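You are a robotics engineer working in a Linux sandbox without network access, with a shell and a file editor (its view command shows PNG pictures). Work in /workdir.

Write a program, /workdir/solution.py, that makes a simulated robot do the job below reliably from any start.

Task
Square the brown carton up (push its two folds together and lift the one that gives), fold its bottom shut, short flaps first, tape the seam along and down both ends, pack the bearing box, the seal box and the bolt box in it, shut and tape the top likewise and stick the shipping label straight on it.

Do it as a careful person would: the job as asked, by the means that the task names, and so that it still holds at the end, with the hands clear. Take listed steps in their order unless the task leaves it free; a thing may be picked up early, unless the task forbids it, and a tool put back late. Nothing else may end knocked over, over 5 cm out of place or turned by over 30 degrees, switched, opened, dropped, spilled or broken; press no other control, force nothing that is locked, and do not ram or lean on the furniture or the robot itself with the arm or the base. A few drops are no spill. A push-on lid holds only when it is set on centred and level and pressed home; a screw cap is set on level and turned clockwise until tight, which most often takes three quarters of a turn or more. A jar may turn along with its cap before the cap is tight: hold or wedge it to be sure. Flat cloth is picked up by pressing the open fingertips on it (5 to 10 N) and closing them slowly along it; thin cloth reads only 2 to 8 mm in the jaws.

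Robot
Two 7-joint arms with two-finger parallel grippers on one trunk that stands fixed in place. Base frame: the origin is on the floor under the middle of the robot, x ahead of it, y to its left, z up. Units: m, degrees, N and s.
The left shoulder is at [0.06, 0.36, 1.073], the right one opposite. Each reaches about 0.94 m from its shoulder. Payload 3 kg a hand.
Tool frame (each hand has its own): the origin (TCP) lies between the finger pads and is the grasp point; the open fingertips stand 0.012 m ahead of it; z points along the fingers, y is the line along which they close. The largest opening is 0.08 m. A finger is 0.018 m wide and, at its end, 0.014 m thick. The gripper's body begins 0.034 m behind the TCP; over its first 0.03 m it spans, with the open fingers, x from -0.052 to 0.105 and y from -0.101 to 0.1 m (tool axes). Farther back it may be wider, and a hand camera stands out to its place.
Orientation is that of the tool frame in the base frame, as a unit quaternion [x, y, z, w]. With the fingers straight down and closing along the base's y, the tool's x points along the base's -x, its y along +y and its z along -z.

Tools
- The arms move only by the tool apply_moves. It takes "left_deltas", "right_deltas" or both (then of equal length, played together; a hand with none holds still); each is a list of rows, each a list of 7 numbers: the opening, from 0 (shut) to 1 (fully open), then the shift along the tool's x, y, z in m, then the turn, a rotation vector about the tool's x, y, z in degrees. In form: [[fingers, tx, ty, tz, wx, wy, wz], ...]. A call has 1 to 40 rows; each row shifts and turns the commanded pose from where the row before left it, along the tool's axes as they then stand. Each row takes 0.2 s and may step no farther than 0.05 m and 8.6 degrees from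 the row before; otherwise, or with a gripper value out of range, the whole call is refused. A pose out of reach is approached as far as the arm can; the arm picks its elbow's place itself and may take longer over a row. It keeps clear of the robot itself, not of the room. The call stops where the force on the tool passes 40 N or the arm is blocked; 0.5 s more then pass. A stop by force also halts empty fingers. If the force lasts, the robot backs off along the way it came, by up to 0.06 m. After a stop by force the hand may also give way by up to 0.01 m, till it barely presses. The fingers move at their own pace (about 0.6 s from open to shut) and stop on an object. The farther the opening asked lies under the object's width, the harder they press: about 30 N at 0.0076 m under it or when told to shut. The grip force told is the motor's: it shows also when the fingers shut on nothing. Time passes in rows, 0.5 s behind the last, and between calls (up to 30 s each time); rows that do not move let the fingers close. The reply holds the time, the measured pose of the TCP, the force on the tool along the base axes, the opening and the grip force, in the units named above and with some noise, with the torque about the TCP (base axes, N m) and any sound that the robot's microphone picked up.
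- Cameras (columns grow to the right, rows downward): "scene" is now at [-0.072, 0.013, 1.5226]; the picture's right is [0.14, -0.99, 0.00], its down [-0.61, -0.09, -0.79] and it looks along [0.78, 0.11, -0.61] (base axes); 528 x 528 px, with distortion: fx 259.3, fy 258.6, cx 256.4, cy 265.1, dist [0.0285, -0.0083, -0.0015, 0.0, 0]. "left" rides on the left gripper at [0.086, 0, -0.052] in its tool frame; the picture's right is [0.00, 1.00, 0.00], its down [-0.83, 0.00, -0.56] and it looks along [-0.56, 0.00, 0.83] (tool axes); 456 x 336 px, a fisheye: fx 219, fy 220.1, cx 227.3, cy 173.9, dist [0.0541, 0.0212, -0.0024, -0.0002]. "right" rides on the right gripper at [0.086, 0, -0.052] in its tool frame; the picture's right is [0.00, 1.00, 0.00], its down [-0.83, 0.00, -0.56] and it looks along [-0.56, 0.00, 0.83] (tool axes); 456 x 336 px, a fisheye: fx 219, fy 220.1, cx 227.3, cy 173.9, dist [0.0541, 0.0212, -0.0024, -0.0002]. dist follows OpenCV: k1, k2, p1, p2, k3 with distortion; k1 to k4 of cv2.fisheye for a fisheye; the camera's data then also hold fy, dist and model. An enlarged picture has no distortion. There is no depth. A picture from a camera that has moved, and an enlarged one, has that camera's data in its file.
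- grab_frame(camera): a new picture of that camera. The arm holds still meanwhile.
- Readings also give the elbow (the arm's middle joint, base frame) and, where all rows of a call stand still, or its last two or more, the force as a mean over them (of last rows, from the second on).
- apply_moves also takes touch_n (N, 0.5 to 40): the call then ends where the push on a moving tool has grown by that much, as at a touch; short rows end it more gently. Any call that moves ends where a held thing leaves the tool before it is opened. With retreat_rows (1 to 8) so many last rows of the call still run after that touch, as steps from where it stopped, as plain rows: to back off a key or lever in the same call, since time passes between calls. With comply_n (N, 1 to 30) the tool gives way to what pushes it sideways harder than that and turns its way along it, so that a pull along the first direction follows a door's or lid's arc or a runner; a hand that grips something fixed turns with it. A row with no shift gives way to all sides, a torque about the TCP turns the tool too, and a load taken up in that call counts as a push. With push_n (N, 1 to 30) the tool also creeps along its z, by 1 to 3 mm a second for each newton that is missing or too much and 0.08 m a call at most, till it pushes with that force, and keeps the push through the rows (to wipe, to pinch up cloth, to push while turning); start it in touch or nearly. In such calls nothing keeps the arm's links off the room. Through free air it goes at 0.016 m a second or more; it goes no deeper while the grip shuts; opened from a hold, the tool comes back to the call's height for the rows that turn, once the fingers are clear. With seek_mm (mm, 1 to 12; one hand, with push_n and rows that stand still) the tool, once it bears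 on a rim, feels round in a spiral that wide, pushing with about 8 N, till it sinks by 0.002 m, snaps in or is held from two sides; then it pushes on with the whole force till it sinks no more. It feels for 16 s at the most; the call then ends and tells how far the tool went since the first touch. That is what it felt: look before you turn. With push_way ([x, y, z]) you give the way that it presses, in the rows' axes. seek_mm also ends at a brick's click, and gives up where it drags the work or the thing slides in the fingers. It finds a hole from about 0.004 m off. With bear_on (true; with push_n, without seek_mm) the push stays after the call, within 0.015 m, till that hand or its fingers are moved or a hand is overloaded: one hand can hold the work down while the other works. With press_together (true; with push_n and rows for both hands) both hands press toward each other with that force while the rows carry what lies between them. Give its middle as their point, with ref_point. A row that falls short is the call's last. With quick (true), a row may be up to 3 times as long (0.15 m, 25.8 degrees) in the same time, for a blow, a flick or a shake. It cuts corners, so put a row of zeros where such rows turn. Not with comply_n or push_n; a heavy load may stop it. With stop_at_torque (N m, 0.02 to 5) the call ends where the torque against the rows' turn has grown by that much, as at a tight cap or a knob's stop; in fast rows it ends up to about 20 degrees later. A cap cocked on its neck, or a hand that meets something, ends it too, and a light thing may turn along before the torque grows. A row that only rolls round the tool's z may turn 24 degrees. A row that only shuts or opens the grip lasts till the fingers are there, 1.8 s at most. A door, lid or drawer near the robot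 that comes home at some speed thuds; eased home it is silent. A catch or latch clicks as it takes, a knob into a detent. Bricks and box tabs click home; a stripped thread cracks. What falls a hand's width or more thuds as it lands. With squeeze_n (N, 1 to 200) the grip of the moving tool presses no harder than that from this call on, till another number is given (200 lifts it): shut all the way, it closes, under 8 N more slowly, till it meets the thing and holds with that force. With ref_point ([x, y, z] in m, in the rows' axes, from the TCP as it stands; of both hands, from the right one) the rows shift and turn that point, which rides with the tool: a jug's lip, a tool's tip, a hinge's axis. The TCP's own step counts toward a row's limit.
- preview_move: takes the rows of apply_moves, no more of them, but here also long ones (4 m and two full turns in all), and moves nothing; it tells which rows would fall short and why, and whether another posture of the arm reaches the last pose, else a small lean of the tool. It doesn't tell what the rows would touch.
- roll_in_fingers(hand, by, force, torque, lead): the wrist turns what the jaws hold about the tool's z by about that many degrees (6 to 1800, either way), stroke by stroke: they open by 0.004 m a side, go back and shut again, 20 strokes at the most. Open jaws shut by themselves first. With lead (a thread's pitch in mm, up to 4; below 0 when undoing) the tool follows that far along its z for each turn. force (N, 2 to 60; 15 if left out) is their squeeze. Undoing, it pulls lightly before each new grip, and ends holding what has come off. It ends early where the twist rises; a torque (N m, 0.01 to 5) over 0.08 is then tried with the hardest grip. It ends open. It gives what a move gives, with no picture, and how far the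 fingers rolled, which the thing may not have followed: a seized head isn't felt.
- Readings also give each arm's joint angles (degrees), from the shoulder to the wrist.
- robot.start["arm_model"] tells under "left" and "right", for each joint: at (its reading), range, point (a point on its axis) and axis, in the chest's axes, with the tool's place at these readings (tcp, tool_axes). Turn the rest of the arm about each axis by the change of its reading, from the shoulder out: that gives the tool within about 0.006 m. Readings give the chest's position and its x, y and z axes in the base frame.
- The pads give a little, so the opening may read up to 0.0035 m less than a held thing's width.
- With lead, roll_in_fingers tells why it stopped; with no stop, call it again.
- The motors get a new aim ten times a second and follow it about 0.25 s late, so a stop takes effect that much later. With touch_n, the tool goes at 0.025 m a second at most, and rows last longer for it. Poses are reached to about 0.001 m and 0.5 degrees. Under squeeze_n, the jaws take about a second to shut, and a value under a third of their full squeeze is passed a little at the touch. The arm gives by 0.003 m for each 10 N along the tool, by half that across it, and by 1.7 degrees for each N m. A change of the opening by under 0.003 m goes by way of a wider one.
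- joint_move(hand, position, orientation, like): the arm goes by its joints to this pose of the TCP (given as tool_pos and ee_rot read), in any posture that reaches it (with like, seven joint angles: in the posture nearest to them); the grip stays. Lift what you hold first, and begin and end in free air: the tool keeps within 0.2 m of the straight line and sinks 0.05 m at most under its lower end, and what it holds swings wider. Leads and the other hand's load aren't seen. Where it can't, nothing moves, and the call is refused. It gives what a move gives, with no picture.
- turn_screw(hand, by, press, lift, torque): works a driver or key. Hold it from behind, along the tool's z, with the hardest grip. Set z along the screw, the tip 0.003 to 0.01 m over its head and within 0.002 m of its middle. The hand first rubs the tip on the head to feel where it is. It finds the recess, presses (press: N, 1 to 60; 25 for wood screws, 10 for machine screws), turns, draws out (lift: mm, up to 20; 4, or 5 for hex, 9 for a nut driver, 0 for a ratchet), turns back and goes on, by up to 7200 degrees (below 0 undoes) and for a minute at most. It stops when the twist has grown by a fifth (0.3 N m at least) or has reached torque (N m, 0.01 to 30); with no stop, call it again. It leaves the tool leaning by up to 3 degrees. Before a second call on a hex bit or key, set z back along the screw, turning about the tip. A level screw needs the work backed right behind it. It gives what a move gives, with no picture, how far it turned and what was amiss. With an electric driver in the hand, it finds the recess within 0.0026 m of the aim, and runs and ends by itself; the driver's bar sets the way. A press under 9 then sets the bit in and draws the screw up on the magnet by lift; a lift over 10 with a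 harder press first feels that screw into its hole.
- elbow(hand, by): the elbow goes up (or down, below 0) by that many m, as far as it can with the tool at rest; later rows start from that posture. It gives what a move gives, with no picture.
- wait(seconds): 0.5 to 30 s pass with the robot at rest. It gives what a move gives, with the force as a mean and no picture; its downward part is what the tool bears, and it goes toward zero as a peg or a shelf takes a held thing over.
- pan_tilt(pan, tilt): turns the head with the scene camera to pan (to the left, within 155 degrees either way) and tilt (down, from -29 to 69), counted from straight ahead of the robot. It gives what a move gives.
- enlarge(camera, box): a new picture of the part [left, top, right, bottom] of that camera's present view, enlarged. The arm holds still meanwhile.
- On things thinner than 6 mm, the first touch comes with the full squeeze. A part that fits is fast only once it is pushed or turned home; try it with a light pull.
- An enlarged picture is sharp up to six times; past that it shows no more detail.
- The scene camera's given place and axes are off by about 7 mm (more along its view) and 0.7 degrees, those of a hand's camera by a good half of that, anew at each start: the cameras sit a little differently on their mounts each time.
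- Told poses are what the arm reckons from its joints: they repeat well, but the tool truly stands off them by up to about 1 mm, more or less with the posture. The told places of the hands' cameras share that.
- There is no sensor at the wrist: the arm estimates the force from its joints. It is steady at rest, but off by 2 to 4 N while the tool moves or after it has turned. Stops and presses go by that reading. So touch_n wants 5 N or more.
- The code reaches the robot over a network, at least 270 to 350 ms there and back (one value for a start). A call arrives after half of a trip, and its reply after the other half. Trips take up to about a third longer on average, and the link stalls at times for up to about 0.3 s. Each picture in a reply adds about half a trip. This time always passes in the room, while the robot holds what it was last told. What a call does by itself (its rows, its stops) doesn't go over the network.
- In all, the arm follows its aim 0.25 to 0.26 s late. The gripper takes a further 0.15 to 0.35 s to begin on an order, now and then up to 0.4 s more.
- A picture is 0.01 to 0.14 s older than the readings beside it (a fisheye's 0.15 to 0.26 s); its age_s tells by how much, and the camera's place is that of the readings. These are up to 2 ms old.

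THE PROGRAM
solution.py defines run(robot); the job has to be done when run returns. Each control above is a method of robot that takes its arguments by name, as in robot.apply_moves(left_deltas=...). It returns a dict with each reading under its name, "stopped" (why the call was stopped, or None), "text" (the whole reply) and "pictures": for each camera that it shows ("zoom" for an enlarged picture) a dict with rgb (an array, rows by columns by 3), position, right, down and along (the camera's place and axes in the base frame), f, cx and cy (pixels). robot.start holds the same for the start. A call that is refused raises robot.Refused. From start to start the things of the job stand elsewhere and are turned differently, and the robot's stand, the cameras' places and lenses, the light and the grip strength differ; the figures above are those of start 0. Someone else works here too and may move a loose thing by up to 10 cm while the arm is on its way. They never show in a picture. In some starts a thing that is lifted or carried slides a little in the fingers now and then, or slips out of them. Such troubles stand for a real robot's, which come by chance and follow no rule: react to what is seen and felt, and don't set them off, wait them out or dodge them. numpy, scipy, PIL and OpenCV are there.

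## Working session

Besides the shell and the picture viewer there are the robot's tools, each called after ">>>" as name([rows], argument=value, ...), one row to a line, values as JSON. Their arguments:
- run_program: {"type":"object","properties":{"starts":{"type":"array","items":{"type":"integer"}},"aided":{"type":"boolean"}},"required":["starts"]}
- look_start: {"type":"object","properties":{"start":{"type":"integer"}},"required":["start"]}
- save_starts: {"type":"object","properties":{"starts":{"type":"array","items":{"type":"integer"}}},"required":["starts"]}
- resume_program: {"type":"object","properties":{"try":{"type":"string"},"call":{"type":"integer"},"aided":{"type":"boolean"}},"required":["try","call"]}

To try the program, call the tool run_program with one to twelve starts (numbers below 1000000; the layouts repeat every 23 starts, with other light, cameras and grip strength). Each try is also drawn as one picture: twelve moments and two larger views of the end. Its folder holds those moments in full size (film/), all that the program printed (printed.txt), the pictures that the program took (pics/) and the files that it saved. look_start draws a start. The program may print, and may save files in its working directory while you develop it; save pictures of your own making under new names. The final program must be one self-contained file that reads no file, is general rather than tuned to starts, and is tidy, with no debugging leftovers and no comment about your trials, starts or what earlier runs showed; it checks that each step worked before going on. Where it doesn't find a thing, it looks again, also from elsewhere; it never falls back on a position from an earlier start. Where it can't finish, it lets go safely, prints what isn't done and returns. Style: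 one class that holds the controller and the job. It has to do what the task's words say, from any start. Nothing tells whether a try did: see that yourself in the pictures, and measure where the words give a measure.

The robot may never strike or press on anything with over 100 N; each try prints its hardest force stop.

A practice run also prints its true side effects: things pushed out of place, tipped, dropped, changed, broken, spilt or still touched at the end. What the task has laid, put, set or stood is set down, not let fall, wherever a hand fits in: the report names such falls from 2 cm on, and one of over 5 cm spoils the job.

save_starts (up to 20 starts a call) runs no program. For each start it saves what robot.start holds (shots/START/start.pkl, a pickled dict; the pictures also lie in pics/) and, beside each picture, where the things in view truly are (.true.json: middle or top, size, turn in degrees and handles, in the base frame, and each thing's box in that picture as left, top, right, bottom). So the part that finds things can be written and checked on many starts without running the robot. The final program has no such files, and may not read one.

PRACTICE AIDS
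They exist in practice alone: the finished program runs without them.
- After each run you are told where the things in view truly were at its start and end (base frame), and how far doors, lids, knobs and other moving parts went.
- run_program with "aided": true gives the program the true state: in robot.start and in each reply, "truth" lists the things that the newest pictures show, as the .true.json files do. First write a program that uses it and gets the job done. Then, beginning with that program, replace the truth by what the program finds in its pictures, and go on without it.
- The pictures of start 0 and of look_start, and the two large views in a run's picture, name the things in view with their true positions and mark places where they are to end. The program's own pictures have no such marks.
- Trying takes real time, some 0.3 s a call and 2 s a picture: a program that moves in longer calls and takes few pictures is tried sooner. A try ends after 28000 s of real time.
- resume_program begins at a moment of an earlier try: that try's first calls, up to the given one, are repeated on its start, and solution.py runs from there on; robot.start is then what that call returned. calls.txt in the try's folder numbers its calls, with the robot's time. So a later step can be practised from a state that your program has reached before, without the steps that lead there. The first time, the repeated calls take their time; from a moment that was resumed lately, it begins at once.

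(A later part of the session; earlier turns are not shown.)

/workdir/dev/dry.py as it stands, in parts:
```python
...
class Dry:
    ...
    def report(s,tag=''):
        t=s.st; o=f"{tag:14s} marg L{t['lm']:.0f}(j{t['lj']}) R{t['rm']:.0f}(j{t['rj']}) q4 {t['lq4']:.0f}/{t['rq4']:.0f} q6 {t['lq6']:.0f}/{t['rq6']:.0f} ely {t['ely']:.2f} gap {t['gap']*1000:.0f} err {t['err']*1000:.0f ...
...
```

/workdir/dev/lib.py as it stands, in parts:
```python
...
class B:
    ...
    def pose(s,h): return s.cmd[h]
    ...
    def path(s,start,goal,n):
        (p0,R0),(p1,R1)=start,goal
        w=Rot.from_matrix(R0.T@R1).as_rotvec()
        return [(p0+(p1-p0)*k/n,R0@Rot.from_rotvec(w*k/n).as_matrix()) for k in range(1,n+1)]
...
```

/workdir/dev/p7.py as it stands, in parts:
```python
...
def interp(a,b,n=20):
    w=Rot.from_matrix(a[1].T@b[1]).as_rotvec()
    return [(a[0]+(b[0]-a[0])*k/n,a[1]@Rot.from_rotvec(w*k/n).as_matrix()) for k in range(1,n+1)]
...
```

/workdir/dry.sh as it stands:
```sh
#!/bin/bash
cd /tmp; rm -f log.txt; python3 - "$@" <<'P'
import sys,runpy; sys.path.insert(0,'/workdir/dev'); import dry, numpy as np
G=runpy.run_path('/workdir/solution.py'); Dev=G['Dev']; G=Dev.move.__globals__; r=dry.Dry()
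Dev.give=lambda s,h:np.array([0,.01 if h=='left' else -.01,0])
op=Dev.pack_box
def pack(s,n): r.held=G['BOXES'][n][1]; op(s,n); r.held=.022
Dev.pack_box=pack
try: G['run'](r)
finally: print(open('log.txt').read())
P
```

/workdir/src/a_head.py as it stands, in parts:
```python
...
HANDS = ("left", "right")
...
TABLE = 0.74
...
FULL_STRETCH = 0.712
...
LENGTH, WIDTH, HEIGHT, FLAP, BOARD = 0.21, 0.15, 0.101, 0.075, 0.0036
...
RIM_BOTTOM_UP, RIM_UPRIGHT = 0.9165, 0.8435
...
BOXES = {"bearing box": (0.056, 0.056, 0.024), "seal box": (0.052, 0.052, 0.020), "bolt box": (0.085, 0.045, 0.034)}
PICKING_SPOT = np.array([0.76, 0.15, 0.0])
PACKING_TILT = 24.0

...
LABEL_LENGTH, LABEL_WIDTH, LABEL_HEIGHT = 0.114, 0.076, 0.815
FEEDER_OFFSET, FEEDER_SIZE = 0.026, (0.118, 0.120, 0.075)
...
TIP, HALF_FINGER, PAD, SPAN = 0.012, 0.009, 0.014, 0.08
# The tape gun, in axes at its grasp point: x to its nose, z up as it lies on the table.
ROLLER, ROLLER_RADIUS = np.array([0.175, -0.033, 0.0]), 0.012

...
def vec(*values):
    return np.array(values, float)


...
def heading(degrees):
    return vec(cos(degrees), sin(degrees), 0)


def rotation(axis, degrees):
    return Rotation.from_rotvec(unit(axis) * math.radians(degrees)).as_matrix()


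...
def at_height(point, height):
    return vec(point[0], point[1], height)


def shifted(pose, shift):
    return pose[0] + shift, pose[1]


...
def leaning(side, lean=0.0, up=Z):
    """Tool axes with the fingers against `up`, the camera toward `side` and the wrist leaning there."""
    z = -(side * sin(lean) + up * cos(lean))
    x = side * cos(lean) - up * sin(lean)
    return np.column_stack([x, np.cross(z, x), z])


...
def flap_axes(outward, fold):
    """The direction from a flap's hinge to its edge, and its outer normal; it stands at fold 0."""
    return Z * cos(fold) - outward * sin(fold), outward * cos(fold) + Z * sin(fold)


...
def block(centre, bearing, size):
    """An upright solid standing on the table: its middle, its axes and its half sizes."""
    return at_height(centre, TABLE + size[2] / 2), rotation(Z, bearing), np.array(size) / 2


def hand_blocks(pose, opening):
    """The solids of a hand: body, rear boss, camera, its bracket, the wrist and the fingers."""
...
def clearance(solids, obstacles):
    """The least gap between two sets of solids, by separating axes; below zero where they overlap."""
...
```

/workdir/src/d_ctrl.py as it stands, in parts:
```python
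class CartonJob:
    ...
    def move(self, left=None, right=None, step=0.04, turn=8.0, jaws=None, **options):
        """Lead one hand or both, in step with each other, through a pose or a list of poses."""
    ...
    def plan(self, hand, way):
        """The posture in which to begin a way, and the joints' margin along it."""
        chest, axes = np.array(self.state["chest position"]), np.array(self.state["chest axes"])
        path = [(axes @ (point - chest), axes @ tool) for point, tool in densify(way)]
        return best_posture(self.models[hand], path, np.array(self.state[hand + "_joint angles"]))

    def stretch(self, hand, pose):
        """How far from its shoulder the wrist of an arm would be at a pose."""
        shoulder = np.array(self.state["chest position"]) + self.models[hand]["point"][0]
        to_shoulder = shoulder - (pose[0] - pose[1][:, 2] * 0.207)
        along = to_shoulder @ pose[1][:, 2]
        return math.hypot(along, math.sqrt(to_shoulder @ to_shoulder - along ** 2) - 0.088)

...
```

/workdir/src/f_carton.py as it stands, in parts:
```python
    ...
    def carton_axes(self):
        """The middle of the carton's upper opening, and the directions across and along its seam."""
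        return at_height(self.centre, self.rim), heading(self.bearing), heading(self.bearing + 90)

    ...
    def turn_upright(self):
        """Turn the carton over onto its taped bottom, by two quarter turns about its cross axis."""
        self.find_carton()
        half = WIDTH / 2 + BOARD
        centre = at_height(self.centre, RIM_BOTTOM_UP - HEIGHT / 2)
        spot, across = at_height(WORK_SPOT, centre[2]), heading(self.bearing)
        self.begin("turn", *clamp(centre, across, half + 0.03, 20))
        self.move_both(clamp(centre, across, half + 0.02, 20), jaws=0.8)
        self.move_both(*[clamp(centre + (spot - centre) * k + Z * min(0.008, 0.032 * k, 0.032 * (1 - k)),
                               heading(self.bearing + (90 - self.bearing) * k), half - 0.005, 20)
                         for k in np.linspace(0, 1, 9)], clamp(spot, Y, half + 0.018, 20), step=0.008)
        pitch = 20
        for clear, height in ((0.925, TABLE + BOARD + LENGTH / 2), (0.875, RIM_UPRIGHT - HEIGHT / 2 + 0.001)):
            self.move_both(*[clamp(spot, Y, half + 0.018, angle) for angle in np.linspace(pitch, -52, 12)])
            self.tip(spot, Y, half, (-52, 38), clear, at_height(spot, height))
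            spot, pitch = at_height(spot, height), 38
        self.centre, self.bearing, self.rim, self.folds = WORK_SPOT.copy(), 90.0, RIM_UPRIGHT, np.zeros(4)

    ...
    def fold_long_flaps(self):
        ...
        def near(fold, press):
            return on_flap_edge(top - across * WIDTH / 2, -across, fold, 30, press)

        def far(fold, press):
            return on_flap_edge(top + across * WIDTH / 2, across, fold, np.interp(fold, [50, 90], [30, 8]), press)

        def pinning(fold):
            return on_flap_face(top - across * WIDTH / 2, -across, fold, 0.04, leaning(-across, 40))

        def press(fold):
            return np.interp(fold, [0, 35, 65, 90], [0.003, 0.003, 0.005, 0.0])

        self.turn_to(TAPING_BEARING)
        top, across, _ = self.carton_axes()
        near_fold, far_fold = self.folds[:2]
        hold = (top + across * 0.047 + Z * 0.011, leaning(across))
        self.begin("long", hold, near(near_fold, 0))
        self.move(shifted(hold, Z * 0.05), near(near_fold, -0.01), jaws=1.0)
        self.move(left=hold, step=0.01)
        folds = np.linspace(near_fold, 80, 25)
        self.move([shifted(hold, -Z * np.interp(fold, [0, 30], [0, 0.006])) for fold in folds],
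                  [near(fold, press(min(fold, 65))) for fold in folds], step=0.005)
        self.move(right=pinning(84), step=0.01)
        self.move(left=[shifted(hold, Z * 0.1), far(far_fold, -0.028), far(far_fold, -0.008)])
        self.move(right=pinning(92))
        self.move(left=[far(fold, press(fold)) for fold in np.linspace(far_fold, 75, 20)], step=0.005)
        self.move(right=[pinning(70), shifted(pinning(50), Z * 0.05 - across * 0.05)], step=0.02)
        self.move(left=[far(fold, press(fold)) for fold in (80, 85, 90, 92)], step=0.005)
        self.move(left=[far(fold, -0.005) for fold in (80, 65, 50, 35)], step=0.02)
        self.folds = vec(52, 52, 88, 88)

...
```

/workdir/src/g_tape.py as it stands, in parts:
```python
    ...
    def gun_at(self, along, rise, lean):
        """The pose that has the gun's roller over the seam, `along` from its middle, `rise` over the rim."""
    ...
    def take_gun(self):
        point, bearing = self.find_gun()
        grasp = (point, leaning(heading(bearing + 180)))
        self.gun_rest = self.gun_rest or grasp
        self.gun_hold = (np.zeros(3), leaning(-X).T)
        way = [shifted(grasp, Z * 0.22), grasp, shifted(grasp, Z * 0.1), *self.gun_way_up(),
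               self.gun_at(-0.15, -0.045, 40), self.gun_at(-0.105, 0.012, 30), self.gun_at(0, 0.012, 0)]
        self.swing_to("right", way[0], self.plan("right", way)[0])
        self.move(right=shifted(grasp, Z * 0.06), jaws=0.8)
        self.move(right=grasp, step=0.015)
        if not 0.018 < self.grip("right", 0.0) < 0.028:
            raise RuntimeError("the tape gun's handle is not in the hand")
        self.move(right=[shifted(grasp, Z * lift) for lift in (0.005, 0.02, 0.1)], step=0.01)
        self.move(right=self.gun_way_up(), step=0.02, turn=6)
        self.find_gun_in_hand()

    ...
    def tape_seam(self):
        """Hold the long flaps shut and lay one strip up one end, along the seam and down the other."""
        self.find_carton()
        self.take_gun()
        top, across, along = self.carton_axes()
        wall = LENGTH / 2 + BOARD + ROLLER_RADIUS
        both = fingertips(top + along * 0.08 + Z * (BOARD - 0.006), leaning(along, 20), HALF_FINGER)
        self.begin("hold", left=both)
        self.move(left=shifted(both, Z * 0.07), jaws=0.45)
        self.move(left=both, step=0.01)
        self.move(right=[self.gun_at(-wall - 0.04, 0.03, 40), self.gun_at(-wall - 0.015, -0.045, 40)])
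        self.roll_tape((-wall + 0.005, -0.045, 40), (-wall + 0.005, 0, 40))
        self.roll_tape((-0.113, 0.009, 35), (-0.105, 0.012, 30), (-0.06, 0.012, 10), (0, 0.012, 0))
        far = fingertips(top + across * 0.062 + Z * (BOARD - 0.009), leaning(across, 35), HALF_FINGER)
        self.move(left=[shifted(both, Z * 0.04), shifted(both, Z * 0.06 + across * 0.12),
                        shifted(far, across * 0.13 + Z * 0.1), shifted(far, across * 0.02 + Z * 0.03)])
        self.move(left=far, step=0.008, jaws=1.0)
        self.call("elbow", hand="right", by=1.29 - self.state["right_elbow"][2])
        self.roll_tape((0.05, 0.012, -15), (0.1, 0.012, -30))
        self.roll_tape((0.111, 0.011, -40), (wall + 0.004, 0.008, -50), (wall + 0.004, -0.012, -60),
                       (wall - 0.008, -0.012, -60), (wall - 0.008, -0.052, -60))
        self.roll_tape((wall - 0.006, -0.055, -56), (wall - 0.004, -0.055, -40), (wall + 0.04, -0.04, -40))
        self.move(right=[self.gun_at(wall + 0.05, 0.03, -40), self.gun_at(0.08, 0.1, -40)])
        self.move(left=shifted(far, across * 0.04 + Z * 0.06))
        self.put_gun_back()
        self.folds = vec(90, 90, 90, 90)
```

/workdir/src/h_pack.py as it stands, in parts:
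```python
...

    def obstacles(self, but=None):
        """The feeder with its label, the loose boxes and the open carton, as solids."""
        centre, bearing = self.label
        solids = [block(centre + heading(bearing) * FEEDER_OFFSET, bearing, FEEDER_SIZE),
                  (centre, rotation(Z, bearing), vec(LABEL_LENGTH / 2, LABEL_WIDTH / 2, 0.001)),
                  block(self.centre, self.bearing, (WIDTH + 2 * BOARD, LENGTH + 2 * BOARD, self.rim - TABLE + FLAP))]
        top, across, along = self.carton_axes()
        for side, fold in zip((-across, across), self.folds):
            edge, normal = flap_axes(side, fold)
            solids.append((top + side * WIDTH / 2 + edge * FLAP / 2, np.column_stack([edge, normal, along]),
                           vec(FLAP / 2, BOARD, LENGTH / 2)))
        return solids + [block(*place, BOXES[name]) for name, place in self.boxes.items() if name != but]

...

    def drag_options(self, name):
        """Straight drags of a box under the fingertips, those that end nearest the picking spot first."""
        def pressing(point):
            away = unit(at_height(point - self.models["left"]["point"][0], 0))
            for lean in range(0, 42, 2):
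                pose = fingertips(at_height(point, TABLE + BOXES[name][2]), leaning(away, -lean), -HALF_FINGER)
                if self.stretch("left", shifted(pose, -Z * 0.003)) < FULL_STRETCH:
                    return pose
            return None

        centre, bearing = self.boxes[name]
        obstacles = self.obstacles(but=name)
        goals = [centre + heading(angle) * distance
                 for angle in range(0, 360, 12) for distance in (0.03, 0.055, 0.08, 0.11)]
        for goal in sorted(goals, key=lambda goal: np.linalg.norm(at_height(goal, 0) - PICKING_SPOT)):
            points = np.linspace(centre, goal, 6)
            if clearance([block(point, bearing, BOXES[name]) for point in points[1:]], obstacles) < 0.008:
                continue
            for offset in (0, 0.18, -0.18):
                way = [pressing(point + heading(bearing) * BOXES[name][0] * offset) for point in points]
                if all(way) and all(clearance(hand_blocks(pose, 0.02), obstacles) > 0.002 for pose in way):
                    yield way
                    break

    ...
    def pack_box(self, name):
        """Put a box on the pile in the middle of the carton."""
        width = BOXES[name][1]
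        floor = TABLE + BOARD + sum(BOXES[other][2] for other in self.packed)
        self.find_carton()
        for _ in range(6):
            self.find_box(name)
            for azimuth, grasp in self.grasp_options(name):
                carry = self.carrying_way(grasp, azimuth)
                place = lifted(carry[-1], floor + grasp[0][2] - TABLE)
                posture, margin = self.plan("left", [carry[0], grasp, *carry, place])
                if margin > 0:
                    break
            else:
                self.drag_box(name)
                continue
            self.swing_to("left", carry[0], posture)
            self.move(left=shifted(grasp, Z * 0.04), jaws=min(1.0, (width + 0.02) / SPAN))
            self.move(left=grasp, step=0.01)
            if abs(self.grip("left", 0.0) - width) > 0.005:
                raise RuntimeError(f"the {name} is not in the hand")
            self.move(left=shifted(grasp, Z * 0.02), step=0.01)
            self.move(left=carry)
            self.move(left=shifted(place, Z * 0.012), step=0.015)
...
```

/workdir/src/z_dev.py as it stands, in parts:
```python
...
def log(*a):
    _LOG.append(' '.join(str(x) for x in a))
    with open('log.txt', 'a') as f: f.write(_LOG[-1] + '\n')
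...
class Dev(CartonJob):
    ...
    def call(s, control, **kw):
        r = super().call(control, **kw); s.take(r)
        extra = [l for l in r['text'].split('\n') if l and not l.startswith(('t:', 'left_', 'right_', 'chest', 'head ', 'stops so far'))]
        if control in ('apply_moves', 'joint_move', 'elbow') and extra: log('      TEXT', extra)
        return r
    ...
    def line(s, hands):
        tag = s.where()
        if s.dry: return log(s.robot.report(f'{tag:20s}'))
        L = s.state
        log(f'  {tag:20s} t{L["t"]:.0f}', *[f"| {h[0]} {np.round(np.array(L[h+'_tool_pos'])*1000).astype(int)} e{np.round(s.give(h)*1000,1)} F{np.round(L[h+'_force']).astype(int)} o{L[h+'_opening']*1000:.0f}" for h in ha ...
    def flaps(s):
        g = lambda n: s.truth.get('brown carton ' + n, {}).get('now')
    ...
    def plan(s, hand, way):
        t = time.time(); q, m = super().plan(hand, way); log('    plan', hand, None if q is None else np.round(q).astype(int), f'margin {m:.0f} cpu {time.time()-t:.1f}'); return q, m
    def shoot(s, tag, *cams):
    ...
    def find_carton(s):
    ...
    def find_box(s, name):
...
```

```bash
cd /workdir; python3 - <<'P'
s=open('src/f_carton.py').read()
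old=s[s.index("        folds = np.linspace(near_fold, 80, 25)"):s.index("        self.move(left=[far(fold, press(fold)) for fold in np.linspace(far_fold")]
s=s.replace(old,'''        folds = np.linspace(near_fold, 60, 20)
        self.move([shifted(hold, -Z * np.interp(fold, [0, 30], [0, 0.006])) for fold in folds],
                  [near(fold, press(fold)) for fold in folds], step=0.005)
        self.move(left=[shifted(hold, Z * 0.1), far(far_fold, -0.028), far(far_fold, -0.008)])
        self.move(right=[near(70, press(70)), near(80, press(80)), pinning(84), pinning(92)], step=0.008)
''')
open('src/f_carton.py','w').write(s)
s=open('src/g_tape.py').read()
s=s.replace("self.gun_at(-wall - 0.04, 0.03, 40)","self.gun_at(-wall - 0.025, 0.03, 25)").replace("self.gun_at(-0.15, -0.045, 40)","self.gun_at(-0.135, -0.045, 40)")
s=s.replace("by=1.29 -","by=ELBOW -")
open('src/g_tape.py','w').write(s)
s=open('src/h_pack.py').read()
old=s[s.index("    def obstacles"):s.index("    def drag_options")]
s=s.replace(old,'''    def carton_solids(self):
        """The four walls of the open carton and the flaps on them."""
        top, across, along = self.carton_axes()
        solids = []
        for side, fold, reach, half in zip((-across, across, -along, along), self.folds,
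                                           (WIDTH / 2, WIDTH / 2, LENGTH / 2, LENGTH / 2),
                                           (LENGTH / 2, LENGTH / 2, WIDTH / 2, WIDTH / 2)):
            for angle, start, length in ((0, -HEIGHT, HEIGHT), (fold, 0, FLAP)):
                edge, normal = flap_axes(side, angle)
                solids.append((top + side * reach + edge * (start + length / 2) + normal * BOARD / 2,
                               np.column_stack([edge, normal, np.cross(edge, normal)]),
                               vec(length / 2, BOARD / 2, half)))
        return solids

    def obstacles(self, but=None):
        """The feeder with its label, the loose boxes and the carton, as solids."""
        centre, bearing = self.label
        return [block(centre + heading(bearing) * FEEDER_OFFSET, bearing, FEEDER_SIZE),
                (centre, rotation(Z, bearing), vec(LABEL_LENGTH / 2, LABEL_WIDTH / 2, 0.001)), *self.carton_solids(),
                *[block(*place, BOXES[name]) for name, place in self.boxes.items() if name != but]]

    def packing_options(self, name):
        """Pairs of a grasp and a placing pose, tilted so that the hand fits between the spread flaps."""
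        centre, bearing = self.boxes[name]
        length, width, height = BOXES[name]
        top, across, _ = self.carton_axes()
        grip_height = min(height + 0.001, 0.028)
        pile = at_height(top + across * PILE_OFFSET, TABLE + BOARD + sum(BOXES[other][2] for other in self.packed))
        flaps = self.carton_solids()[:4]
        obstacles, options = self.obstacles(but=name), []
        for tilt, offset in itertools.product((24, 16, 8, 0), (0, 0.1, -0.1, -0.2, -0.3)):
            place = (pile + across * offset * length + Z * grip_height, leaning(across, -tilt))
            inside = min(clearance(hand_blocks(shifted(place, Z * lift), width), flaps) for lift in (0, 0.02, 0.05))
            for turn in range(0, 360, 90 if length == width else 180) if inside > 0.003 else ():
                azimuth = (bearing + turn + 60) % 360 - 60
                grasp = (at_height(centre + heading(azimuth) * offset * length, TABLE + grip_height),
                         leaning(heading(azimuth), -tilt))
                room = min(clearance(hand_blocks(shifted(grasp, Z * lift), width + 0.02), obstacles)
                           for lift in (0, 0.04, 0.08))
                if room > 0.004 and self.stretch("left", grasp) < FULL_STRETCH:
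                    merit = min(room, inside, 0.012) - abs(offset) * 0.02 - abs(azimuth - 90) * 2e-5
                    options.append((merit, self.carrying_way(grasp, place, azimuth, tilt)))
        return [way for _, way in sorted(options, key=lambda option: -option[0])]

    def carrying_way(self, grasp, place, azimuth, tilt):
        """From a grasp over the flaps to the placing pose, turning the way that the wrist can."""
        start, goal = (at_height(pose[0], self.rim + 0.135) for pose in (grasp, place))
        over = [(start + (goal - start) * k, leaning(heading(azimuth + (self.bearing - azimuth) * k), -tilt))
                for k in np.linspace(0, 1, 5)]
        return [grasp, *over, place]

''')
old=s[s.index("        floor = TABLE + BOARD"):s.index("            else:\n                self.drag_box")]
s=s.replace(old,'''        self.find_carton()
        self.stand_aside("right")
        for _ in range(6):
            self.find_box(name)
            for grasp, *carry, place in self.packing_options(name)[:8]:
                posture, margin = self.plan("left", [carry[0], grasp, *carry, place])
                if margin > 0:
                    break
''')
open('src/h_pack.py','w').write(s)
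s=open('src/a_head.py').read()
s=s.replace("PACKING_TILT = 24.0","PILE_OFFSET = 0.006").replace("ROLLER, ROLLER_RADIUS =","ELBOW = 1.29\nROLLER, ROLLER_RADIUS =")
open('src/a_head.py','w').write(s)
s=open('src/d_ctrl.py').read()
s+='''
    def stand_aside(self, hand):
        """Take a parked hand out of the other arm's way."""
        self.move(**{hand: shifted(self.aim[hand], vec(-0.03, 0.15 if hand == "left" else -0.15, 0))})
'''
open('src/d_ctrl.py','w').write(s)
s=open('src/z_dev.py').read()
s=s.replace("""        if s.dry: return log(s.robot.report(f'{tag:20s}'))
""","""        if s.dry:
            t = s.robot.st; hh = clearance(*[hand_blocks(s.aim[h], s.jaws[h] * SPAN) for h in HANDS]); bad = min(t['lm'], t['rm']) < 20 or t['gap'] < 15 or min(t['lq4'], t['rq4']) < 48 or t['err'] > .001 or t['ely'] > .45
            o = s.robot.report(f'{tag:20s}'); return log(o, f'hh {hh*1000:.0f}') if bad else None
""")
s=s.replace("t = time.time(); q, m = super().plan(hand, way); log(","t = time.time(); q, m = super().plan(hand, way); len(way) > 1 and log(")
open('src/z_dev.py','w').write(s)
P
./build.py && ./dry.sh | cut -c1-175;  for e in 1.22 1.36; do sed -i "s/^ELBOW = .*/ELBOW = $e/" solution.py; echo $e; ./dry.sh | grep -E "^(tape_seam|put_gun)" | cut -c1-150; done
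```

```text
== 0 bringing the carton to the work spot t=0
park:384             marg L23(j4) R51(j4) q4 147/117 q6 58/54 ely 0.35 gap 225 err 0 | [-4,-32,4,147,2,64,-2] [27,-1,5,117,0,64,32] hh inf
== 1 opening the carton t=1.5
open_carton:431      marg L57(j2) R60(j4) q4 97/105 q6 34/30 ely 0.32 gap 269 err 0 | [11,42,9,105,-11,34,-63] [-1,38,10,112,-13,30,-72] hh inf
open_carton:432      marg L54(j2) R57(j2) q4 102/110 q6 33/29 ely 0.29 gap 221 err 0 | [14,45,9,102,-11,34,-60] [2,42,10,110,-13,29,-69] hh inf
open_carton:433      marg L54(j2) R57(j2) q4 102/110 q6 33/29 ely 0.32 gap 91 err 0 | [2,38,29,102,10,34,-73] [-4,27,21,112,1,40,-76] hh 155
open_carton:434      marg L61(j2) R60(j4) q4 102/112 q6 33/38 ely 0.32 gap 99 err 0 | [3,36,23,105,4,35,-72] [-4,28,17,114,-4,38,-76] hh inf
open_carton:436      marg L65(j2) R59(j4) q4 106/114 q6 36/39 ely 0.33 gap 202 err 0 | [-1,31,24,108,6,38,-75] [-7,24,17,115,-3,41,-79] hh inf
== 2 squaring its corners t=24.499999999999954
park:384             marg L66(j4) R60(j4) q4 99/104 q6 42/46 ely 0.33 gap 242 err 0 | [-4,17,27,99,9,60,-72] [-9,10,19,104,2,65,-81] hh inf
park:391             marg L64(j4) R56(j4) q4 110/118 q6 67/68 ely 0.33 gap 204 err 0 | [12,-4,13,110,6,67,-37] [4,-11,9,118,8,68,-50] hh inf
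true_corners:452     marg L64(j4) R68(j4) q4 110/97 q6 67/49 ely 0.33 gap 157 err 0 | [12,-4,13,110,6,67,-37] [4,27,18,106,-10,49,-63] hh inf
true_corners:453     marg L64(j4) R68(j4) q4 110/104 q6 67/47 ely 0.33 gap 146 err 0 | [12,-4,13,110,6,67,-37] [7,30,18,104,-12,48,-60] hh inf
true_corners:454     marg L64(j4) R69(j2) q4 110/103 q6 67/49 ely 0.33 gap 141 err 0 | [12,-4,13,110,6,67,-37] [7,29,18,103,-11,50,-60] hh inf
park:384             marg L64(j4) R72(j4) q4 110/93 q6 67/53 ely 0.33 gap 131 err 0 | [12,-4,13,110,6,67,-37] [5,18,20,93,-7,70,-63] hh inf
park:391             marg L64(j4) R56(j4) q4 110/118 q6 67/68 ely 0.33 gap 204 err 0 | [12,-4,13,110,6,67,-37] [4,-11,9,118,8,68,-50] hh inf
== 3 standing it bottom up t=36.99999999999996
stand_bottom_u:477   marg L29(j7) R31(j7) q4 114/122 q6 36/64 ely 0.28 gap 171 err 0 | [50,41,-32,114,121,48,-180] [59,50,-55,122,122,71,-178] hh inf
tip:462              marg L29(j7) R32(j7) q4 112/121 q6 46/69 ely 0.19 gap 155 err 0 | [52,42,-31,112,123,46,-179] [61,50,-54,121,124,69,-177] hh inf
tip:465              marg L31(j7) R33(j7) q4 67/70 q6 42/65 ely 0.25 gap 163 err 0 | [27,61,-27,67,74,107,-74] [29,65,-46,70,80,121,-84] hh inf
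tip:469              marg L37(j2) R33(j2) q4 67/70 q6 107/121 ely 0.25 gap 227 err 0 | [27,62,-26,67,74,107,-75] [29,66,-45,70,80,121,-85] hh inf
tip:470              marg L37(j2) R33(j2) q4 67/70 q6 107/121 ely 0.26 gap 242 err 0 | [26,61,-27,68,73,108,-76] [27,66,-46,70,79,122,-86] hh inf
== 4 folding the short bottom flaps t=49.30000000000006
park:384             marg L41(j2) R36(j2) q4 67/67 q6 109/124 ely 0.28 gap 273 err 0 | [26,44,-30,67,72,118,-61] [28,49,-50,67,78,133,-71] hh inf
fold_short_fla:532   marg L65(j4) R62(j4) q4 105/108 q6 49/58 ely 0.32 gap 207 err 0 | [13,22,4,109,51,49,-18] [10,19,-5,112,51,58,-27] hh inf
fold_short_fla:533   marg L67(j4) R62(j4) q4 103/111 q6 41/49 ely 0.30 gap 44 err 0 | [16,23,6,106,51,48,-14] [12,19,-4,112,52,56,-24] hh inf
== 5 folding the long bottom flaps t=61.000000000000185
park:384             marg L69(j4) R63(j4) q4 102/107 q6 50/59 ely 0.31 gap 127 err 0 | [16,16,4,102,45,56,-4] [13,11,-5,107,46,65,-14] hh inf
park:391             marg L64(j4) R56(j4) q4 110/118 q6 67/68 ely 0.33 gap 204 err 0 | [12,-4,13,110,6,67,-37] [4,-11,9,118,8,68,-50] hh inf
turn_to:512          marg L64(j4) R61(j4) q4 110/105 q6 67/52 ely 0.33 gap 66 err 0 | [12,-4,13,110,6,67,-37] [16,16,14,113,-5,52,-57] hh inf
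turn_to:513          marg L64(j4) R61(j4) q4 110/113 q6 67/52 ely 0.33 gap 66 err 0 | [12,-4,13,110,6,67,-37] [16,16,14,113,-5,52,-57] hh inf
turn_to:514          marg L64(j4) R59(j4) q4 110/111 q6 67/51 ely 0.33 gap 66 err 0 | [12,-4,13,110,6,67,-37] [5,17,19,111,-7,53,-128] hh inf
turn_to:516          marg L64(j4) R63(j4) q4 110/111 q6 67/53 ely 0.33 gap 141 err 0 | [12,-4,13,110,6,67,-37] [5,17,19,111,-7,53,-128] hh inf
park:384             marg L64(j4) R65(j4) q4 110/103 q6 67/57 ely 0.33 gap 126 err 0 | [12,-4,13,110,6,67,-37] [4,11,20,103,-4,67,-130] hh inf
park:391             marg L64(j4) R56(j4) q4 110/118 q6 67/68 ely 0.33 gap 204 err 0 | [12,-4,13,110,6,67,-37] [4,-11,9,118,8,68,-50] hh inf
fold_long_flap:555   marg L59(j2) R49(j4) q4 69/122 q6 66/32 ely 0.27 gap 47 err 0 | [12,40,27,78,-18,66,-74] [6,7,13,125,39,32,-76] hh 80
fold_long_flap:556   marg L56(j2) R49(j4) q4 79/125 q6 61/32 ely 0.27 gap 53 err 0 | [12,43,26,81,-20,61,-74] [6,7,13,125,39,32,-76] hh 80
fold_long_flap:558   marg L56(j2) R48(j4) q4 81/118 q6 60/26 ely 0.27 gap -8 err 0 | [12,43,25,81,-20,60,-73] [10,18,14,118,36,26,-72] hh 3
fold_long_flap:560   marg L57(j2) R56(j4) q4 74/118 q6 64/26 ely 0.33 gap -13 err 0 | [-5,42,38,79,6,66,-93] [10,18,14,118,36,26,-72] hh 81
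fold_long_flap:561   marg L57(j2) R52(j4) q4 79/116 q6 66/20 ely 0.33 gap 66 err 0 | [-5,42,38,79,6,66,-93] [-2,21,27,121,62,20,-100] hh 153
fold_long_flap:562   marg L56(j2) R53(j4) q4 79/121 q6 58/20 ely 0.33 gap 0 err 0 | [8,43,31,81,-5,58,-81] [-2,21,27,121,62,20,-100] hh 8
fold_long_flap:563   marg L56(j2) R45(j4) q4 81/122 q6 58/21 ely 0.28 gap 3 err 0 | [8,43,31,81,-5,58,-81] [-7,6,25,129,60,31,-97] hh 90
fold_long_flap:564   marg L55(j2) R45(j4) q4 80/129 q6 58/31 ely 0.28 gap 62 err 0 | [14,44,26,80,-12,59,-76] [-7,6,25,129,60,31,-97] hh 76
fold_long_flap:565   marg L56(j2) R45(j4) q4 81/129 q6 59/31 ely 0.32 gap 65 err 0 | [-2,42,38,81,6,62,-90] [-7,6,25,129,60,31,-97] hh 135
== 6 taping the bottom t=101.30000000000062
park:384             marg L58(j2) R45(j4) q4 73/127 q6 65/33 ely 0.32 gap 106 err 0 | [-2,39,39,73,7,72,-87] [-8,-2,23,127,52,39,-86] hh 130
    plan right [  7  25 -10  97   5  59 -15] margin 22 cpu 0.3
take_gun:619         marg L64(j4) R60(j2) q4 110/99 q6 67/42 ely 0.33 gap 333 err 0 | [12,-4,13,110,6,67,-37] [6,39,-8,100,8,42,-16] hh inf
take_gun:620         marg L64(j4) R53(j2) q4 110/98 q6 67/37 ely 0.33 gap 324 err 0 | [12,-4,13,110,6,67,-37] [5,46,-7,98,9,37,-17] hh inf
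take_gun:621         marg L64(j4) R53(j2) q4 110/98 q6 67/37 ely 0.33 gap 324 err 0 | [12,-4,13,110,6,67,-37] [5,46,-7,98,9,37,-17] hh inf
take_gun:623         marg L64(j4) R54(j2) q4 110/99 q6 67/37 ely 0.33 gap 324 err 0 | [12,-4,13,110,6,67,-37] [6,35,-9,101,7,45,-16] hh inf
take_gun:624         marg L64(j4) R59(j4) q4 110/101 q6 67/46 ely 0.33 gap 329 err 0 | [12,-4,13,110,6,67,-37] [-25,24,24,109,98,68,45] hh inf
tape_seam:651        marg L59(j4) R65(j4) q4 112/109 q6 31/68 ely 0.29 gap 143 err 0 | [16,17,21,115,-19,31,25] [-25,24,24,109,98,68,45] hh inf
tape_seam:652        marg L56(j6) R65(j4) q4 116/109 q6 23/68 ely 0.29 gap 145 err 0 | [19,23,17,117,-26,23,31] [-25,24,24,109,98,68,45] hh inf
tape_seam:653        marg L56(j6) R22(j7) q4 117/57 q6 23/56 ely 0.27 gap 169 err 0 | [19,23,17,117,-26,23,31] [-8,64,21,57,88,58,97] hh inf
tape_seam:654        marg L56(j6) R23(j7) q4 117/59 q6 23/57 ely 0.27 gap 186 err 0 | [19,23,17,117,-26,23,31] [-10,55,23,66,89,57,96] hh inf
tape_seam:655        marg L56(j6) R24(j7) q4 117/67 q6 23/54 ely 0.27 gap 32 err 0 | [19,23,17,117,-26,23,31] [-16,17,33,115,114,55,39] hh 17
tape_seam:657        marg L48(j2) R50(j5) q4 70/115 q6 26/55 ely 0.40 gap 15 err 0 | [-13,51,49,81,-1,61,-92] [-16,17,33,115,114,55,39] hh 149
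tape_seam:659        marg L46(j2) R50(j5) q4 82/115 q6 57/55 ely 0.36 gap 103 err 0 | [-11,53,48,83,-2,57,-92] [-16,17,33,115,114,55,39] hh 150
tape_seam:661        marg L46(j2) R30(j5) q4 83/113 q6 57/29 ely 0.36 gap 100 err 0 | [-11,53,48,83,-2,57,-92] [-64,28,98,137,134,37,-22] hh inf
tape_seam:662        marg L46(j2) R6(j5) q4 83/137 q6 57/37 ely 0.36 gap 139 err 0 | [-11,53,48,83,-2,57,-92] [-66,-18,109,150,158,74,-35] hh inf
tape_seam:664        marg L46(j2) R7(j5) q4 83/147 q6 57/57 ely 0.36 gap 132 err 0 | [-11,53,48,83,-2,57,-92] [-65,8,105,148,150,57,-31] hh inf
tape_seam:665        marg L46(j2) R13(j5) q4 83/133 q6 57/26 ely 0.36 gap 161 err 0 | [-11,53,48,83,-2,57,-92] [-73,32,113,133,134,26,-28] hh inf
tape_seam:666        marg L48(j2) R30(j5) q4 79/133 q6 61/26 ely 0.37 gap 176 err 0 | [-15,49,49,79,0,65,-92] [-73,32,113,133,134,26,-28] hh inf
put_gun_back:631     marg L50(j2) R33(j5) q4 79/99 q6 65/25 ely 0.37 gap 183 err 0 | [-15,49,49,79,0,65,-92] [-19,45,19,99,-21,40,1] hh inf
put_gun_back:632     marg L50(j2) R52(j2) q4 79/98 q6 65/38 ely 0.37 gap 330 err 0 | [-15,49,49,79,0,65,-92] [-18,47,18,98,-21,38,1] hh inf
put_gun_back:633     marg L50(j2) R52(j2) q4 79/98 q6 65/38 ely 0.37 gap 335 err 0 | [-15,49,49,79,0,65,-92] [-18,47,18,98,-21,38,1] hh inf
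put_gun_back:634     marg L50(j2) R56(j2) q4 79/98 q6 65/42 ely 0.37 gap 282 err 0 | [-15,49,49,79,0,65,-92] [-23,28,25,98,-14,57,-3] hh inf
== 7 turning the carton upright t=188.2999999999983
park:384             marg L52(j2) R74(j2) q4 71/89 q6 68/62 ely 0.37 gap 282 err 0 | [-14,45,52,71,1,75,-88] [-24,22,27,89,-10,72,-6] hh inf
park:391             marg L64(j4) R56(j4) q4 110/118 q6 67/68 ely 0.33 gap 204 err 0 | [12,-4,13,110,6,67,-37] [4,-11,9,118,8,68,-50] hh inf
turn_upright:488     marg L47(j2) R38(j4) q4 86/131 q6 74/10 ely 0.22 gap 184 err 0 | [46,52,-39,88,87,74,-152] [77,37,-59,131,125,46,-151] hh inf
turn_upright:489     marg L47(j2) R38(j5) q4 89/117 q6 50/45 ely 0.19 gap 152 err 0 | [58,39,-40,111,104,51,-150] [61,45,-57,118,105,69,-155] hh inf
turn_upright:494     marg L37(j2) R35(j2) q4 68/72 q6 51/69 ely 0.23 gap 166 err 0 | [32,62,-32,68,78,107,-78] [31,64,-45,72,79,118,-87] hh inf
tip:462              marg L36(j2) R35(j2) q4 67/72 q6 105/117 ely 0.23 gap 167 err 0 | [33,63,-31,67,79,105,-76] [32,64,-45,72,80,117,-86] hh inf
tip:465              marg L32(j7) R31(j7) q4 68/73 q6 41/59 ely 0.23 gap 147 err 0 | [60,40,-37,112,125,45,-177] [64,43,-54,122,123,62,-178] hh inf
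tip:469              marg L31(j7) R31(j7) q4 112/122 q6 45/63 ely 0.16 gap 141 err 0 | [60,41,-36,112,126,45,-178] [63,45,-53,122,124,63,-178] hh inf
tip:470              marg L30(j7) R30(j7) q4 112/122 q6 46/64 ely 0.17 gap 146 err 0 | [59,40,-37,114,125,47,-179] [62,45,-54,123,123,65,-179] hh inf
turn_upright:494     marg L30(j7) R30(j7) q4 67/72 q6 47/65 ely 0.24 gap 155 err 0 | [31,64,-30,67,77,105,-78] [30,66,-44,72,79,117,-88] hh inf
tip:462              marg L35(j2) R33(j2) q4 66/71 q6 104/115 ely 0.23 gap 167 err 0 | [32,64,-30,66,78,104,-76] [31,66,-43,71,80,115,-86] hh inf
tip:465              marg L27(j7) R27(j7) q4 66/72 q6 43/61 ely 0.23 gap 129 err 0 | [57,46,-33,109,130,47,-182] [59,49,-48,119,128,64,-182] hh inf
tip:469              marg L27(j7) R27(j7) q4 109/119 q6 47/64 ely 0.15 gap 125 err 0 | [56,48,-33,109,131,47,-182] [59,51,-47,119,129,64,-182] hh inf
tip:470              marg L26(j7) R26(j7) q4 109/119 q6 48/65 ely 0.16 gap 129 err 0 | [55,47,-34,111,130,49,-183] [57,51,-48,120,128,67,-183] hh inf
== 8 spreading the top flaps t=224.69999999999703
park:384             marg L28(j7) R28(j7) q4 113/122 q6 37/54 ely 0.24 gap 154 err 0 | [64,20,-42,117,103,37,-162] [76,23,-69,125,101,54,-166] hh inf
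park:391             marg L56(j4) R48(j4) q4 118/126 q6 56/57 ely 0.33 gap 204 err 0 | [13,-1,13,118,6,56,-37] [4,-8,9,126,8,57,-51] hh inf
spread_long_fl:577   marg L65(j2) R65(j4) q4 94/106 q6 43/41 ely 0.27 gap 28 err 0 | [22,34,7,97,13,43,-71] [7,27,14,109,13,41,-80] hh 38
spread_long_fl:578   marg L65(j2) R61(j4) q4 97/109 q6 37/36 ely 0.28 gap 28 err 0 | [17,34,8,105,16,37,-79] [2,29,13,113,14,36,-88] hh inf
spread_long_fl:579   marg L66(j2) R61(j4) q4 100/111 q6 39/38 ely 0.28 gap 88 err 0 | [20,30,7,100,14,44,-73] [4,23,13,111,13,43,-83] hh 152
== 9 packing the bearing box t=235.5999999999967
park:384             marg L71(j2) R64(j4) q4 97/107 q6 47/46 ely 0.28 gap 88 err 0 | [20,24,7,97,13,54,-71] [4,17,13,107,13,53,-81] hh 152
park:391             marg L56(j4) R48(j4) q4 118/126 q6 56/57 ely 0.33 gap 204 err 0 | [13,-1,13,118,6,56,-37] [4,-8,9,126,8,57,-51] hh inf
stand_aside:396      marg L56(j4) R41(j4) q4 118/129 q6 56/57 ely 0.33 gap 241 err 0 | [13,-1,13,118,6,56,-37] [-3,-15,-1,133,8,59,-68] hh inf
    plan left [ -23   20   25  115  -11   47 -172] margin 25 cpu 0.1
drag_box:754         marg L38(j7) R41(j4) q4 115/133 q6 32/59 ely 0.41 gap 580 err 0 | [-18,37,18,115,-21,32,-166] [-3,-15,-1,133,8,59,-68] hh inf
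drag_box:755         marg L42(j7) R41(j4) q4 95/133 q6 31/59 ely 0.41 gap 580 err 0 | [-13,48,18,95,-21,40,-167] [-3,-15,-1,133,8,59,-68] hh inf
drag_box:756         marg L41(j7) R41(j4) q4 96/133 q6 40/59 ely 0.40 gap 580 err 0 | [-13,47,19,96,-21,41,-168] [-3,-15,-1,133,8,59,-68] hh inf
drag_box:757         marg L38(j7) R41(j4) q4 97/133 q6 44/59 ely 0.40 gap 580 err 0 | [-16,32,24,97,-15,55,-171] [-3,-15,-1,133,8,59,-68] hh inf
FAILED there is no way to reach the bearing box {'left': array([ 6, 26,  2, 81,  1, 85,  8]), 'right': array([ -3, -15,  -1, 133,   8,  59, -68])}

1.22
tape_seam:651        marg L59(j4) R65(j4) q4 112/109 q6 31/68 ely 0.29 gap 143 err 0 | [16,17,21,115,-19,31,25] [-25,24,24,109,98,68,45] hh inf
tape_seam:652        marg L56(j6) R65(j4) q4 116/109 q6 23/68 ely 0.29 gap 145 err 0 | [19,23,17,117,-26,23,31] [-25,24,24,109,98,68,45] hh inf
tape_seam:653        marg L56(j6) R22(j7) q4 117/57 q6 23/56 ely 0.27 gap 169 err 0 | [19,23,17,117,-26,23,31] [-8,64,21,57,88,58,97] hh inf
tape_seam:654        marg L56(j6) R23(j7) q4 117/59 q6 23/57 ely 0.27 gap 186 err 0 | [19,23,17,117,-26,23,31] [-10,55,23,66,89,57,96] hh inf
tape_seam:655        marg L56(j6) R24(j7) q4 117/67 q6 23/54 ely 0.27 gap 32 err 0 | [19,23,17,117,-26,23,31] [-16,17,33,115,114,55,39] hh 17
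tape_seam:657        marg L48(j2) R50(j5) q4 70/115 q6 26/55 ely 0.40 gap 15 err 0 | [-13,51,49,81,-1,61,-92] [-16,17,33,115,114,55,39] hh 149
tape_seam:659        marg L46(j2) R50(j5) q4 82/115 q6 57/55 ely 0.36 gap 103 err 0 | [-11,53,48,83,-2,57,-92] [-16,17,33,115,114,55,39] hh 150
tape_seam:661        marg L46(j2) R28(j5) q4 83/113 q6 57/9 ely 0.36 gap 100 err 0 | [-11,53,48,83,-2,57,-92] [-59,44,97,134,136,27,-35] hh inf
tape_seam:662        marg L46(j2) R14(j5) q4 83/135 q6 57/27 ely 0.36 gap 139 err 0 | [-11,53,48,83,-2,57,-92] [-38,27,75,146,146,55,-68] hh inf
tape_seam:664        marg L46(j2) R16(j5) q4 83/142 q6 57/45 ely 0.36 gap 132 err 0 | [-11,53,48,83,-2,57,-92] [-53,30,92,146,148,46,-49] hh inf
tape_seam:665        marg L46(j2) R11(j5) q4 83/131 q6 57/20 ely 0.36 gap 161 err 0 | [-11,53,48,83,-2,57,-92] [-66,41,109,131,138,20,-39] hh inf
tape_seam:666        marg L48(j2) R26(j5) q4 79/131 q6 61/20 ely 0.37 gap 176 err 0 | [-15,49,49,79,0,65,-92] [-66,41,109,131,138,20,-39] hh inf
put_gun_back:631     marg L50(j2) R30(j5) q4 79/98 q6 65/10 ely 0.37 gap 183 err 0 | [-15,49,49,79,0,65,-92] [-23,46,24,98,-26,41,4] hh inf
put_gun_back:632     marg L50(j2) R51(j2) q4 79/97 q6 65/40 ely 0.37 gap 330 err 0 | [-15,49,49,79,0,65,-92] [-22,48,23,97,-27,40,4] hh inf
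put_gun_back:633     marg L50(j2) R51(j2) q4 79/97 q6 65/40 ely 0.37 gap 335 err 0 | [-15,49,49,79,0,65,-92] [-22,48,23,97,-27,40,4] hh inf
put_gun_back:634     marg L50(j2) R55(j2) q4 79/98 q6 65/43 ely 0.37 gap 282 err 0 | [-15,49,49,79,0,65,-92] [-28,29,31,98,-17,58,-1] hh inf
1.36
tape_seam:651        marg L59(j4) R65(j4) q4 112/109 q6 31/68 ely 0.29 gap 143 err 0 | [16,17,21,115,-19,31,25] [-25,24,24,109,98,68,45] hh inf
tape_seam:652        marg L56(j6) R65(j4) q4 116/109 q6 23/68 ely 0.29 gap 145 err 0 | [19,23,17,117,-26,23,31] [-25,24,24,109,98,68,45] hh inf
tape_seam:653        marg L56(j6) R22(j7) q4 117/57 q6 23/56 ely 0.27 gap 169 err 0 | [19,23,17,117,-26,23,31] [-8,64,21,57,88,58,97] hh inf
tape_seam:654        marg L56(j6) R23(j7) q4 117/59 q6 23/57 ely 0.27 gap 186 err 0 | [19,23,17,117,-26,23,31] [-10,55,23,66,89,57,96] hh inf
tape_seam:655        marg L56(j6) R24(j7) q4 117/67 q6 23/54 ely 0.27 gap 32 err 0 | [19,23,17,117,-26,23,31] [-16,17,33,115,114,55,39] hh 17
tape_seam:657        marg L48(j2) R50(j5) q4 70/115 q6 26/55 ely 0.40 gap 15 err 0 | [-13,51,49,81,-1,61,-92] [-16,17,33,115,114,55,39] hh 149
tape_seam:659        marg L46(j2) R50(j5) q4 82/115 q6 57/55 ely 0.36 gap 103 err 0 | [-11,53,48,83,-2,57,-92] [-16,17,33,115,114,55,39] hh 150
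tape_seam:661        marg L46(j2) R27(j5) q4 83/116 q6 57/55 ely 0.36 gap 100 err 0 | [-11,53,48,83,-2,57,-92] [23,-4,8,140,137,55,-1] hh inf
tape_seam:662        marg L46(j2) R11(j5) q4 83/141 q6 57/55 ely 0.36 gap 139 err 0 | [-11,53,48,83,-2,57,-92] [26,6,13,149,152,67,-50] hh inf
tape_seam:664        marg L46(j2) R13(j5) q4 83/146 q6 57/60 ely 0.36 gap 132 err 0 | [-11,53,48,83,-2,57,-92] [26,-2,14,149,151,60,-24] hh inf
tape_seam:665        marg L46(j2) R13(j5) q4 83/138 q6 57/48 ely 0.36 gap 161 err 0 | [-11,53,48,83,-2,57,-92] [23,-12,9,138,133,48,-2] hh inf
tape_seam:666        marg L48(j2) R31(j5) q4 79/138 q6 61/48 ely 0.37 gap 176 err 0 | [-15,49,49,79,0,65,-92] [23,-12,9,138,133,48,-2] hh inf
put_gun_back:631     marg L50(j2) R33(j5) q4 79/98 q6 65/43 ely 0.37 gap 183 err 0 | [-15,49,49,79,0,65,-92] [26,49,-31,98,34,43,-32] hh inf
put_gun_back:632     marg L50(j2) R48(j2) q4 79/97 q6 65/42 ely 0.37 gap 301 err 0 | [-15,49,49,79,0,65,-92] [25,51,-30,97,35,42,-32] hh inf
put_gun_back:633     marg L50(j2) R48(j2) q4 79/97 q6 65/42 ely 0.37 gap 302 err 0 | [-15,49,49,79,0,65,-92] [25,51,-30,97,35,42,-32] hh inf
put_gun_back:634     marg L50(j2) R53(j2) q4 79/97 q6 65/45 ely 0.37 gap 282 err 0 | [-15,49,49,79,0,65,-92] [32,32,-40,97,24,59,-26] hh inf
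```

```bash
cd /workdir; sed -i "s/t\['gap'\] < 15/t['gap'] < .015/" src/z_dev.py; python3 - <<'P'
s=open('src/g_tape.py').read()
s=s.replace("""        self.call("elbow", hand="right", by=ELBOW - self.state["right_elbow"][2])\n""","")
s=s.replace("self.gun_at(0, 0.012, 0)]\n        self.swing","self.gun_at(0, 0.012, 0),\n               self.gun_at(0.1, 0.012, -30), self.gun_at(0.12, -0.012, -60), self.gun_at(0.115, -0.055, -60)]\n        self.swing")
open('src/g_tape.py','w').write(s)
s=open('src/a_head.py').read().replace("ELBOW = 1.29\n","")
open('src/a_head.py','w').write(s)
P
./build.py; cd /tmp; python3 - <<'P'
import sys,runpy; sys.path.insert(0,'/workdir/dev'); import dry, numpy as np
G=runpy.run_path('/workdir/solution.py'); Dev=G['Dev']; globals().update(Dev.move.__globals__)
j=Dev(dry.Dry()); j.rim=RIM_UPRIGHT; j.bearing=90
for fold in(-40,-50):
  j.folds[:2]=fold; top,ac,_=j.carton_axes(); F=j.carton_solids()[:4]
  for z in (.7686,.7886,.8156):
    for tilt in(32,28,24,16,8,0):
        c=[min(clearance(hand_blocks((at_height(top+ac*o,z+l),leaning(ac,-tilt)),.056),F) for l in(0,.02,.05)) for o in np.arange(-.024,.025,.006)]
        if max(c)>0: print(fold,z,tilt,np.round(np.array(c)*1000))
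P
```

```text
-40 0.7686 32 [-0. -0. -0. -0. -0. -0. -0. -0.  0.]
-40 0.7686 28 [-0. -0. -0. -0. -0. -0. -0.  2. -0.]
-40 0.7686 24 [-0. -0. -0. -0. -0.  0. -0. -0. -0.]
-40 0.7886 32 [-0. -0. -0. -0. -0. -0. -0.  5. 11.]
-40 0.7886 28 [-0. -0. -0. -0. -0. -0.  3.  9. 11.]
-40 0.7886 24 [-0. -0. -0. -0. -0.  0.  5.  7.  2.]
-40 0.7886 16 [-0. -0. -0. -0.  4. -0. -0. -0. -0.]
-40 0.8156 32 [-0. -0. -0. -0. -0.  2.  7. 12. 17.]
-40 0.8156 28 [-0. -0. -0. -0.  1.  6. 12. 17. 22.]
-40 0.8156 24 [-0. -0. -0. -0.  5. 11. 16. 22. 20.]
-40 0.8156 16 [-0. -0.  2.  7. 12. 17. 12.  8.  3.]
-40 0.8156 8 [ 1.  6. 10. 10.  5.  1. -0. -0. -0.]
-40 0.8156 0 [8. 3. 0. 0. 0. 0. 0. 0. 0.]
-50 0.7686 32 [-0. -0. -0. -0. -0. -0. -0. -0.  0.]
-50 0.7686 28 [-0. -0. -0. -0. -0. -0. -0.  3.  3.]
-50 0.7686 24 [-0. -0. -0. -0. -0.  0.  2. -0. -0.]
-50 0.7886 32 [-0. -0. -0. -0. -0. -0. -0.  5. 11.]
-50 0.7886 28 [-0. -0. -0. -0. -0. -0.  3.  9. 15.]
-50 0.7886 24 [-0. -0. -0. -0. -0.  0.  5. 11. 10.]
-50 0.7886 16 [-0. -0. -0. -0.  5.  5.  1. -0. -0.]
-50 0.8156 32 [-0. -0. -0. -0. -0.  2.  7. 12. 17.]
-50 0.8156 28 [-0. -0. -0. -0.  1.  6. 12. 17. 22.]
-50 0.8156 24 [-0. -0. -0. -0.  5. 11. 16. 22. 27.]
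-50 0.8156 16 [-0. -0.  2.  7. 12. 18. 22. 18. 14.]
-50 0.8156 8 [ 4.  7. 10. 12. 13.  9.  5.  1. -0.]
-50 0.8156 0 [12.  8.  4.  0.  0.  0.  0.  0.  0.]
```

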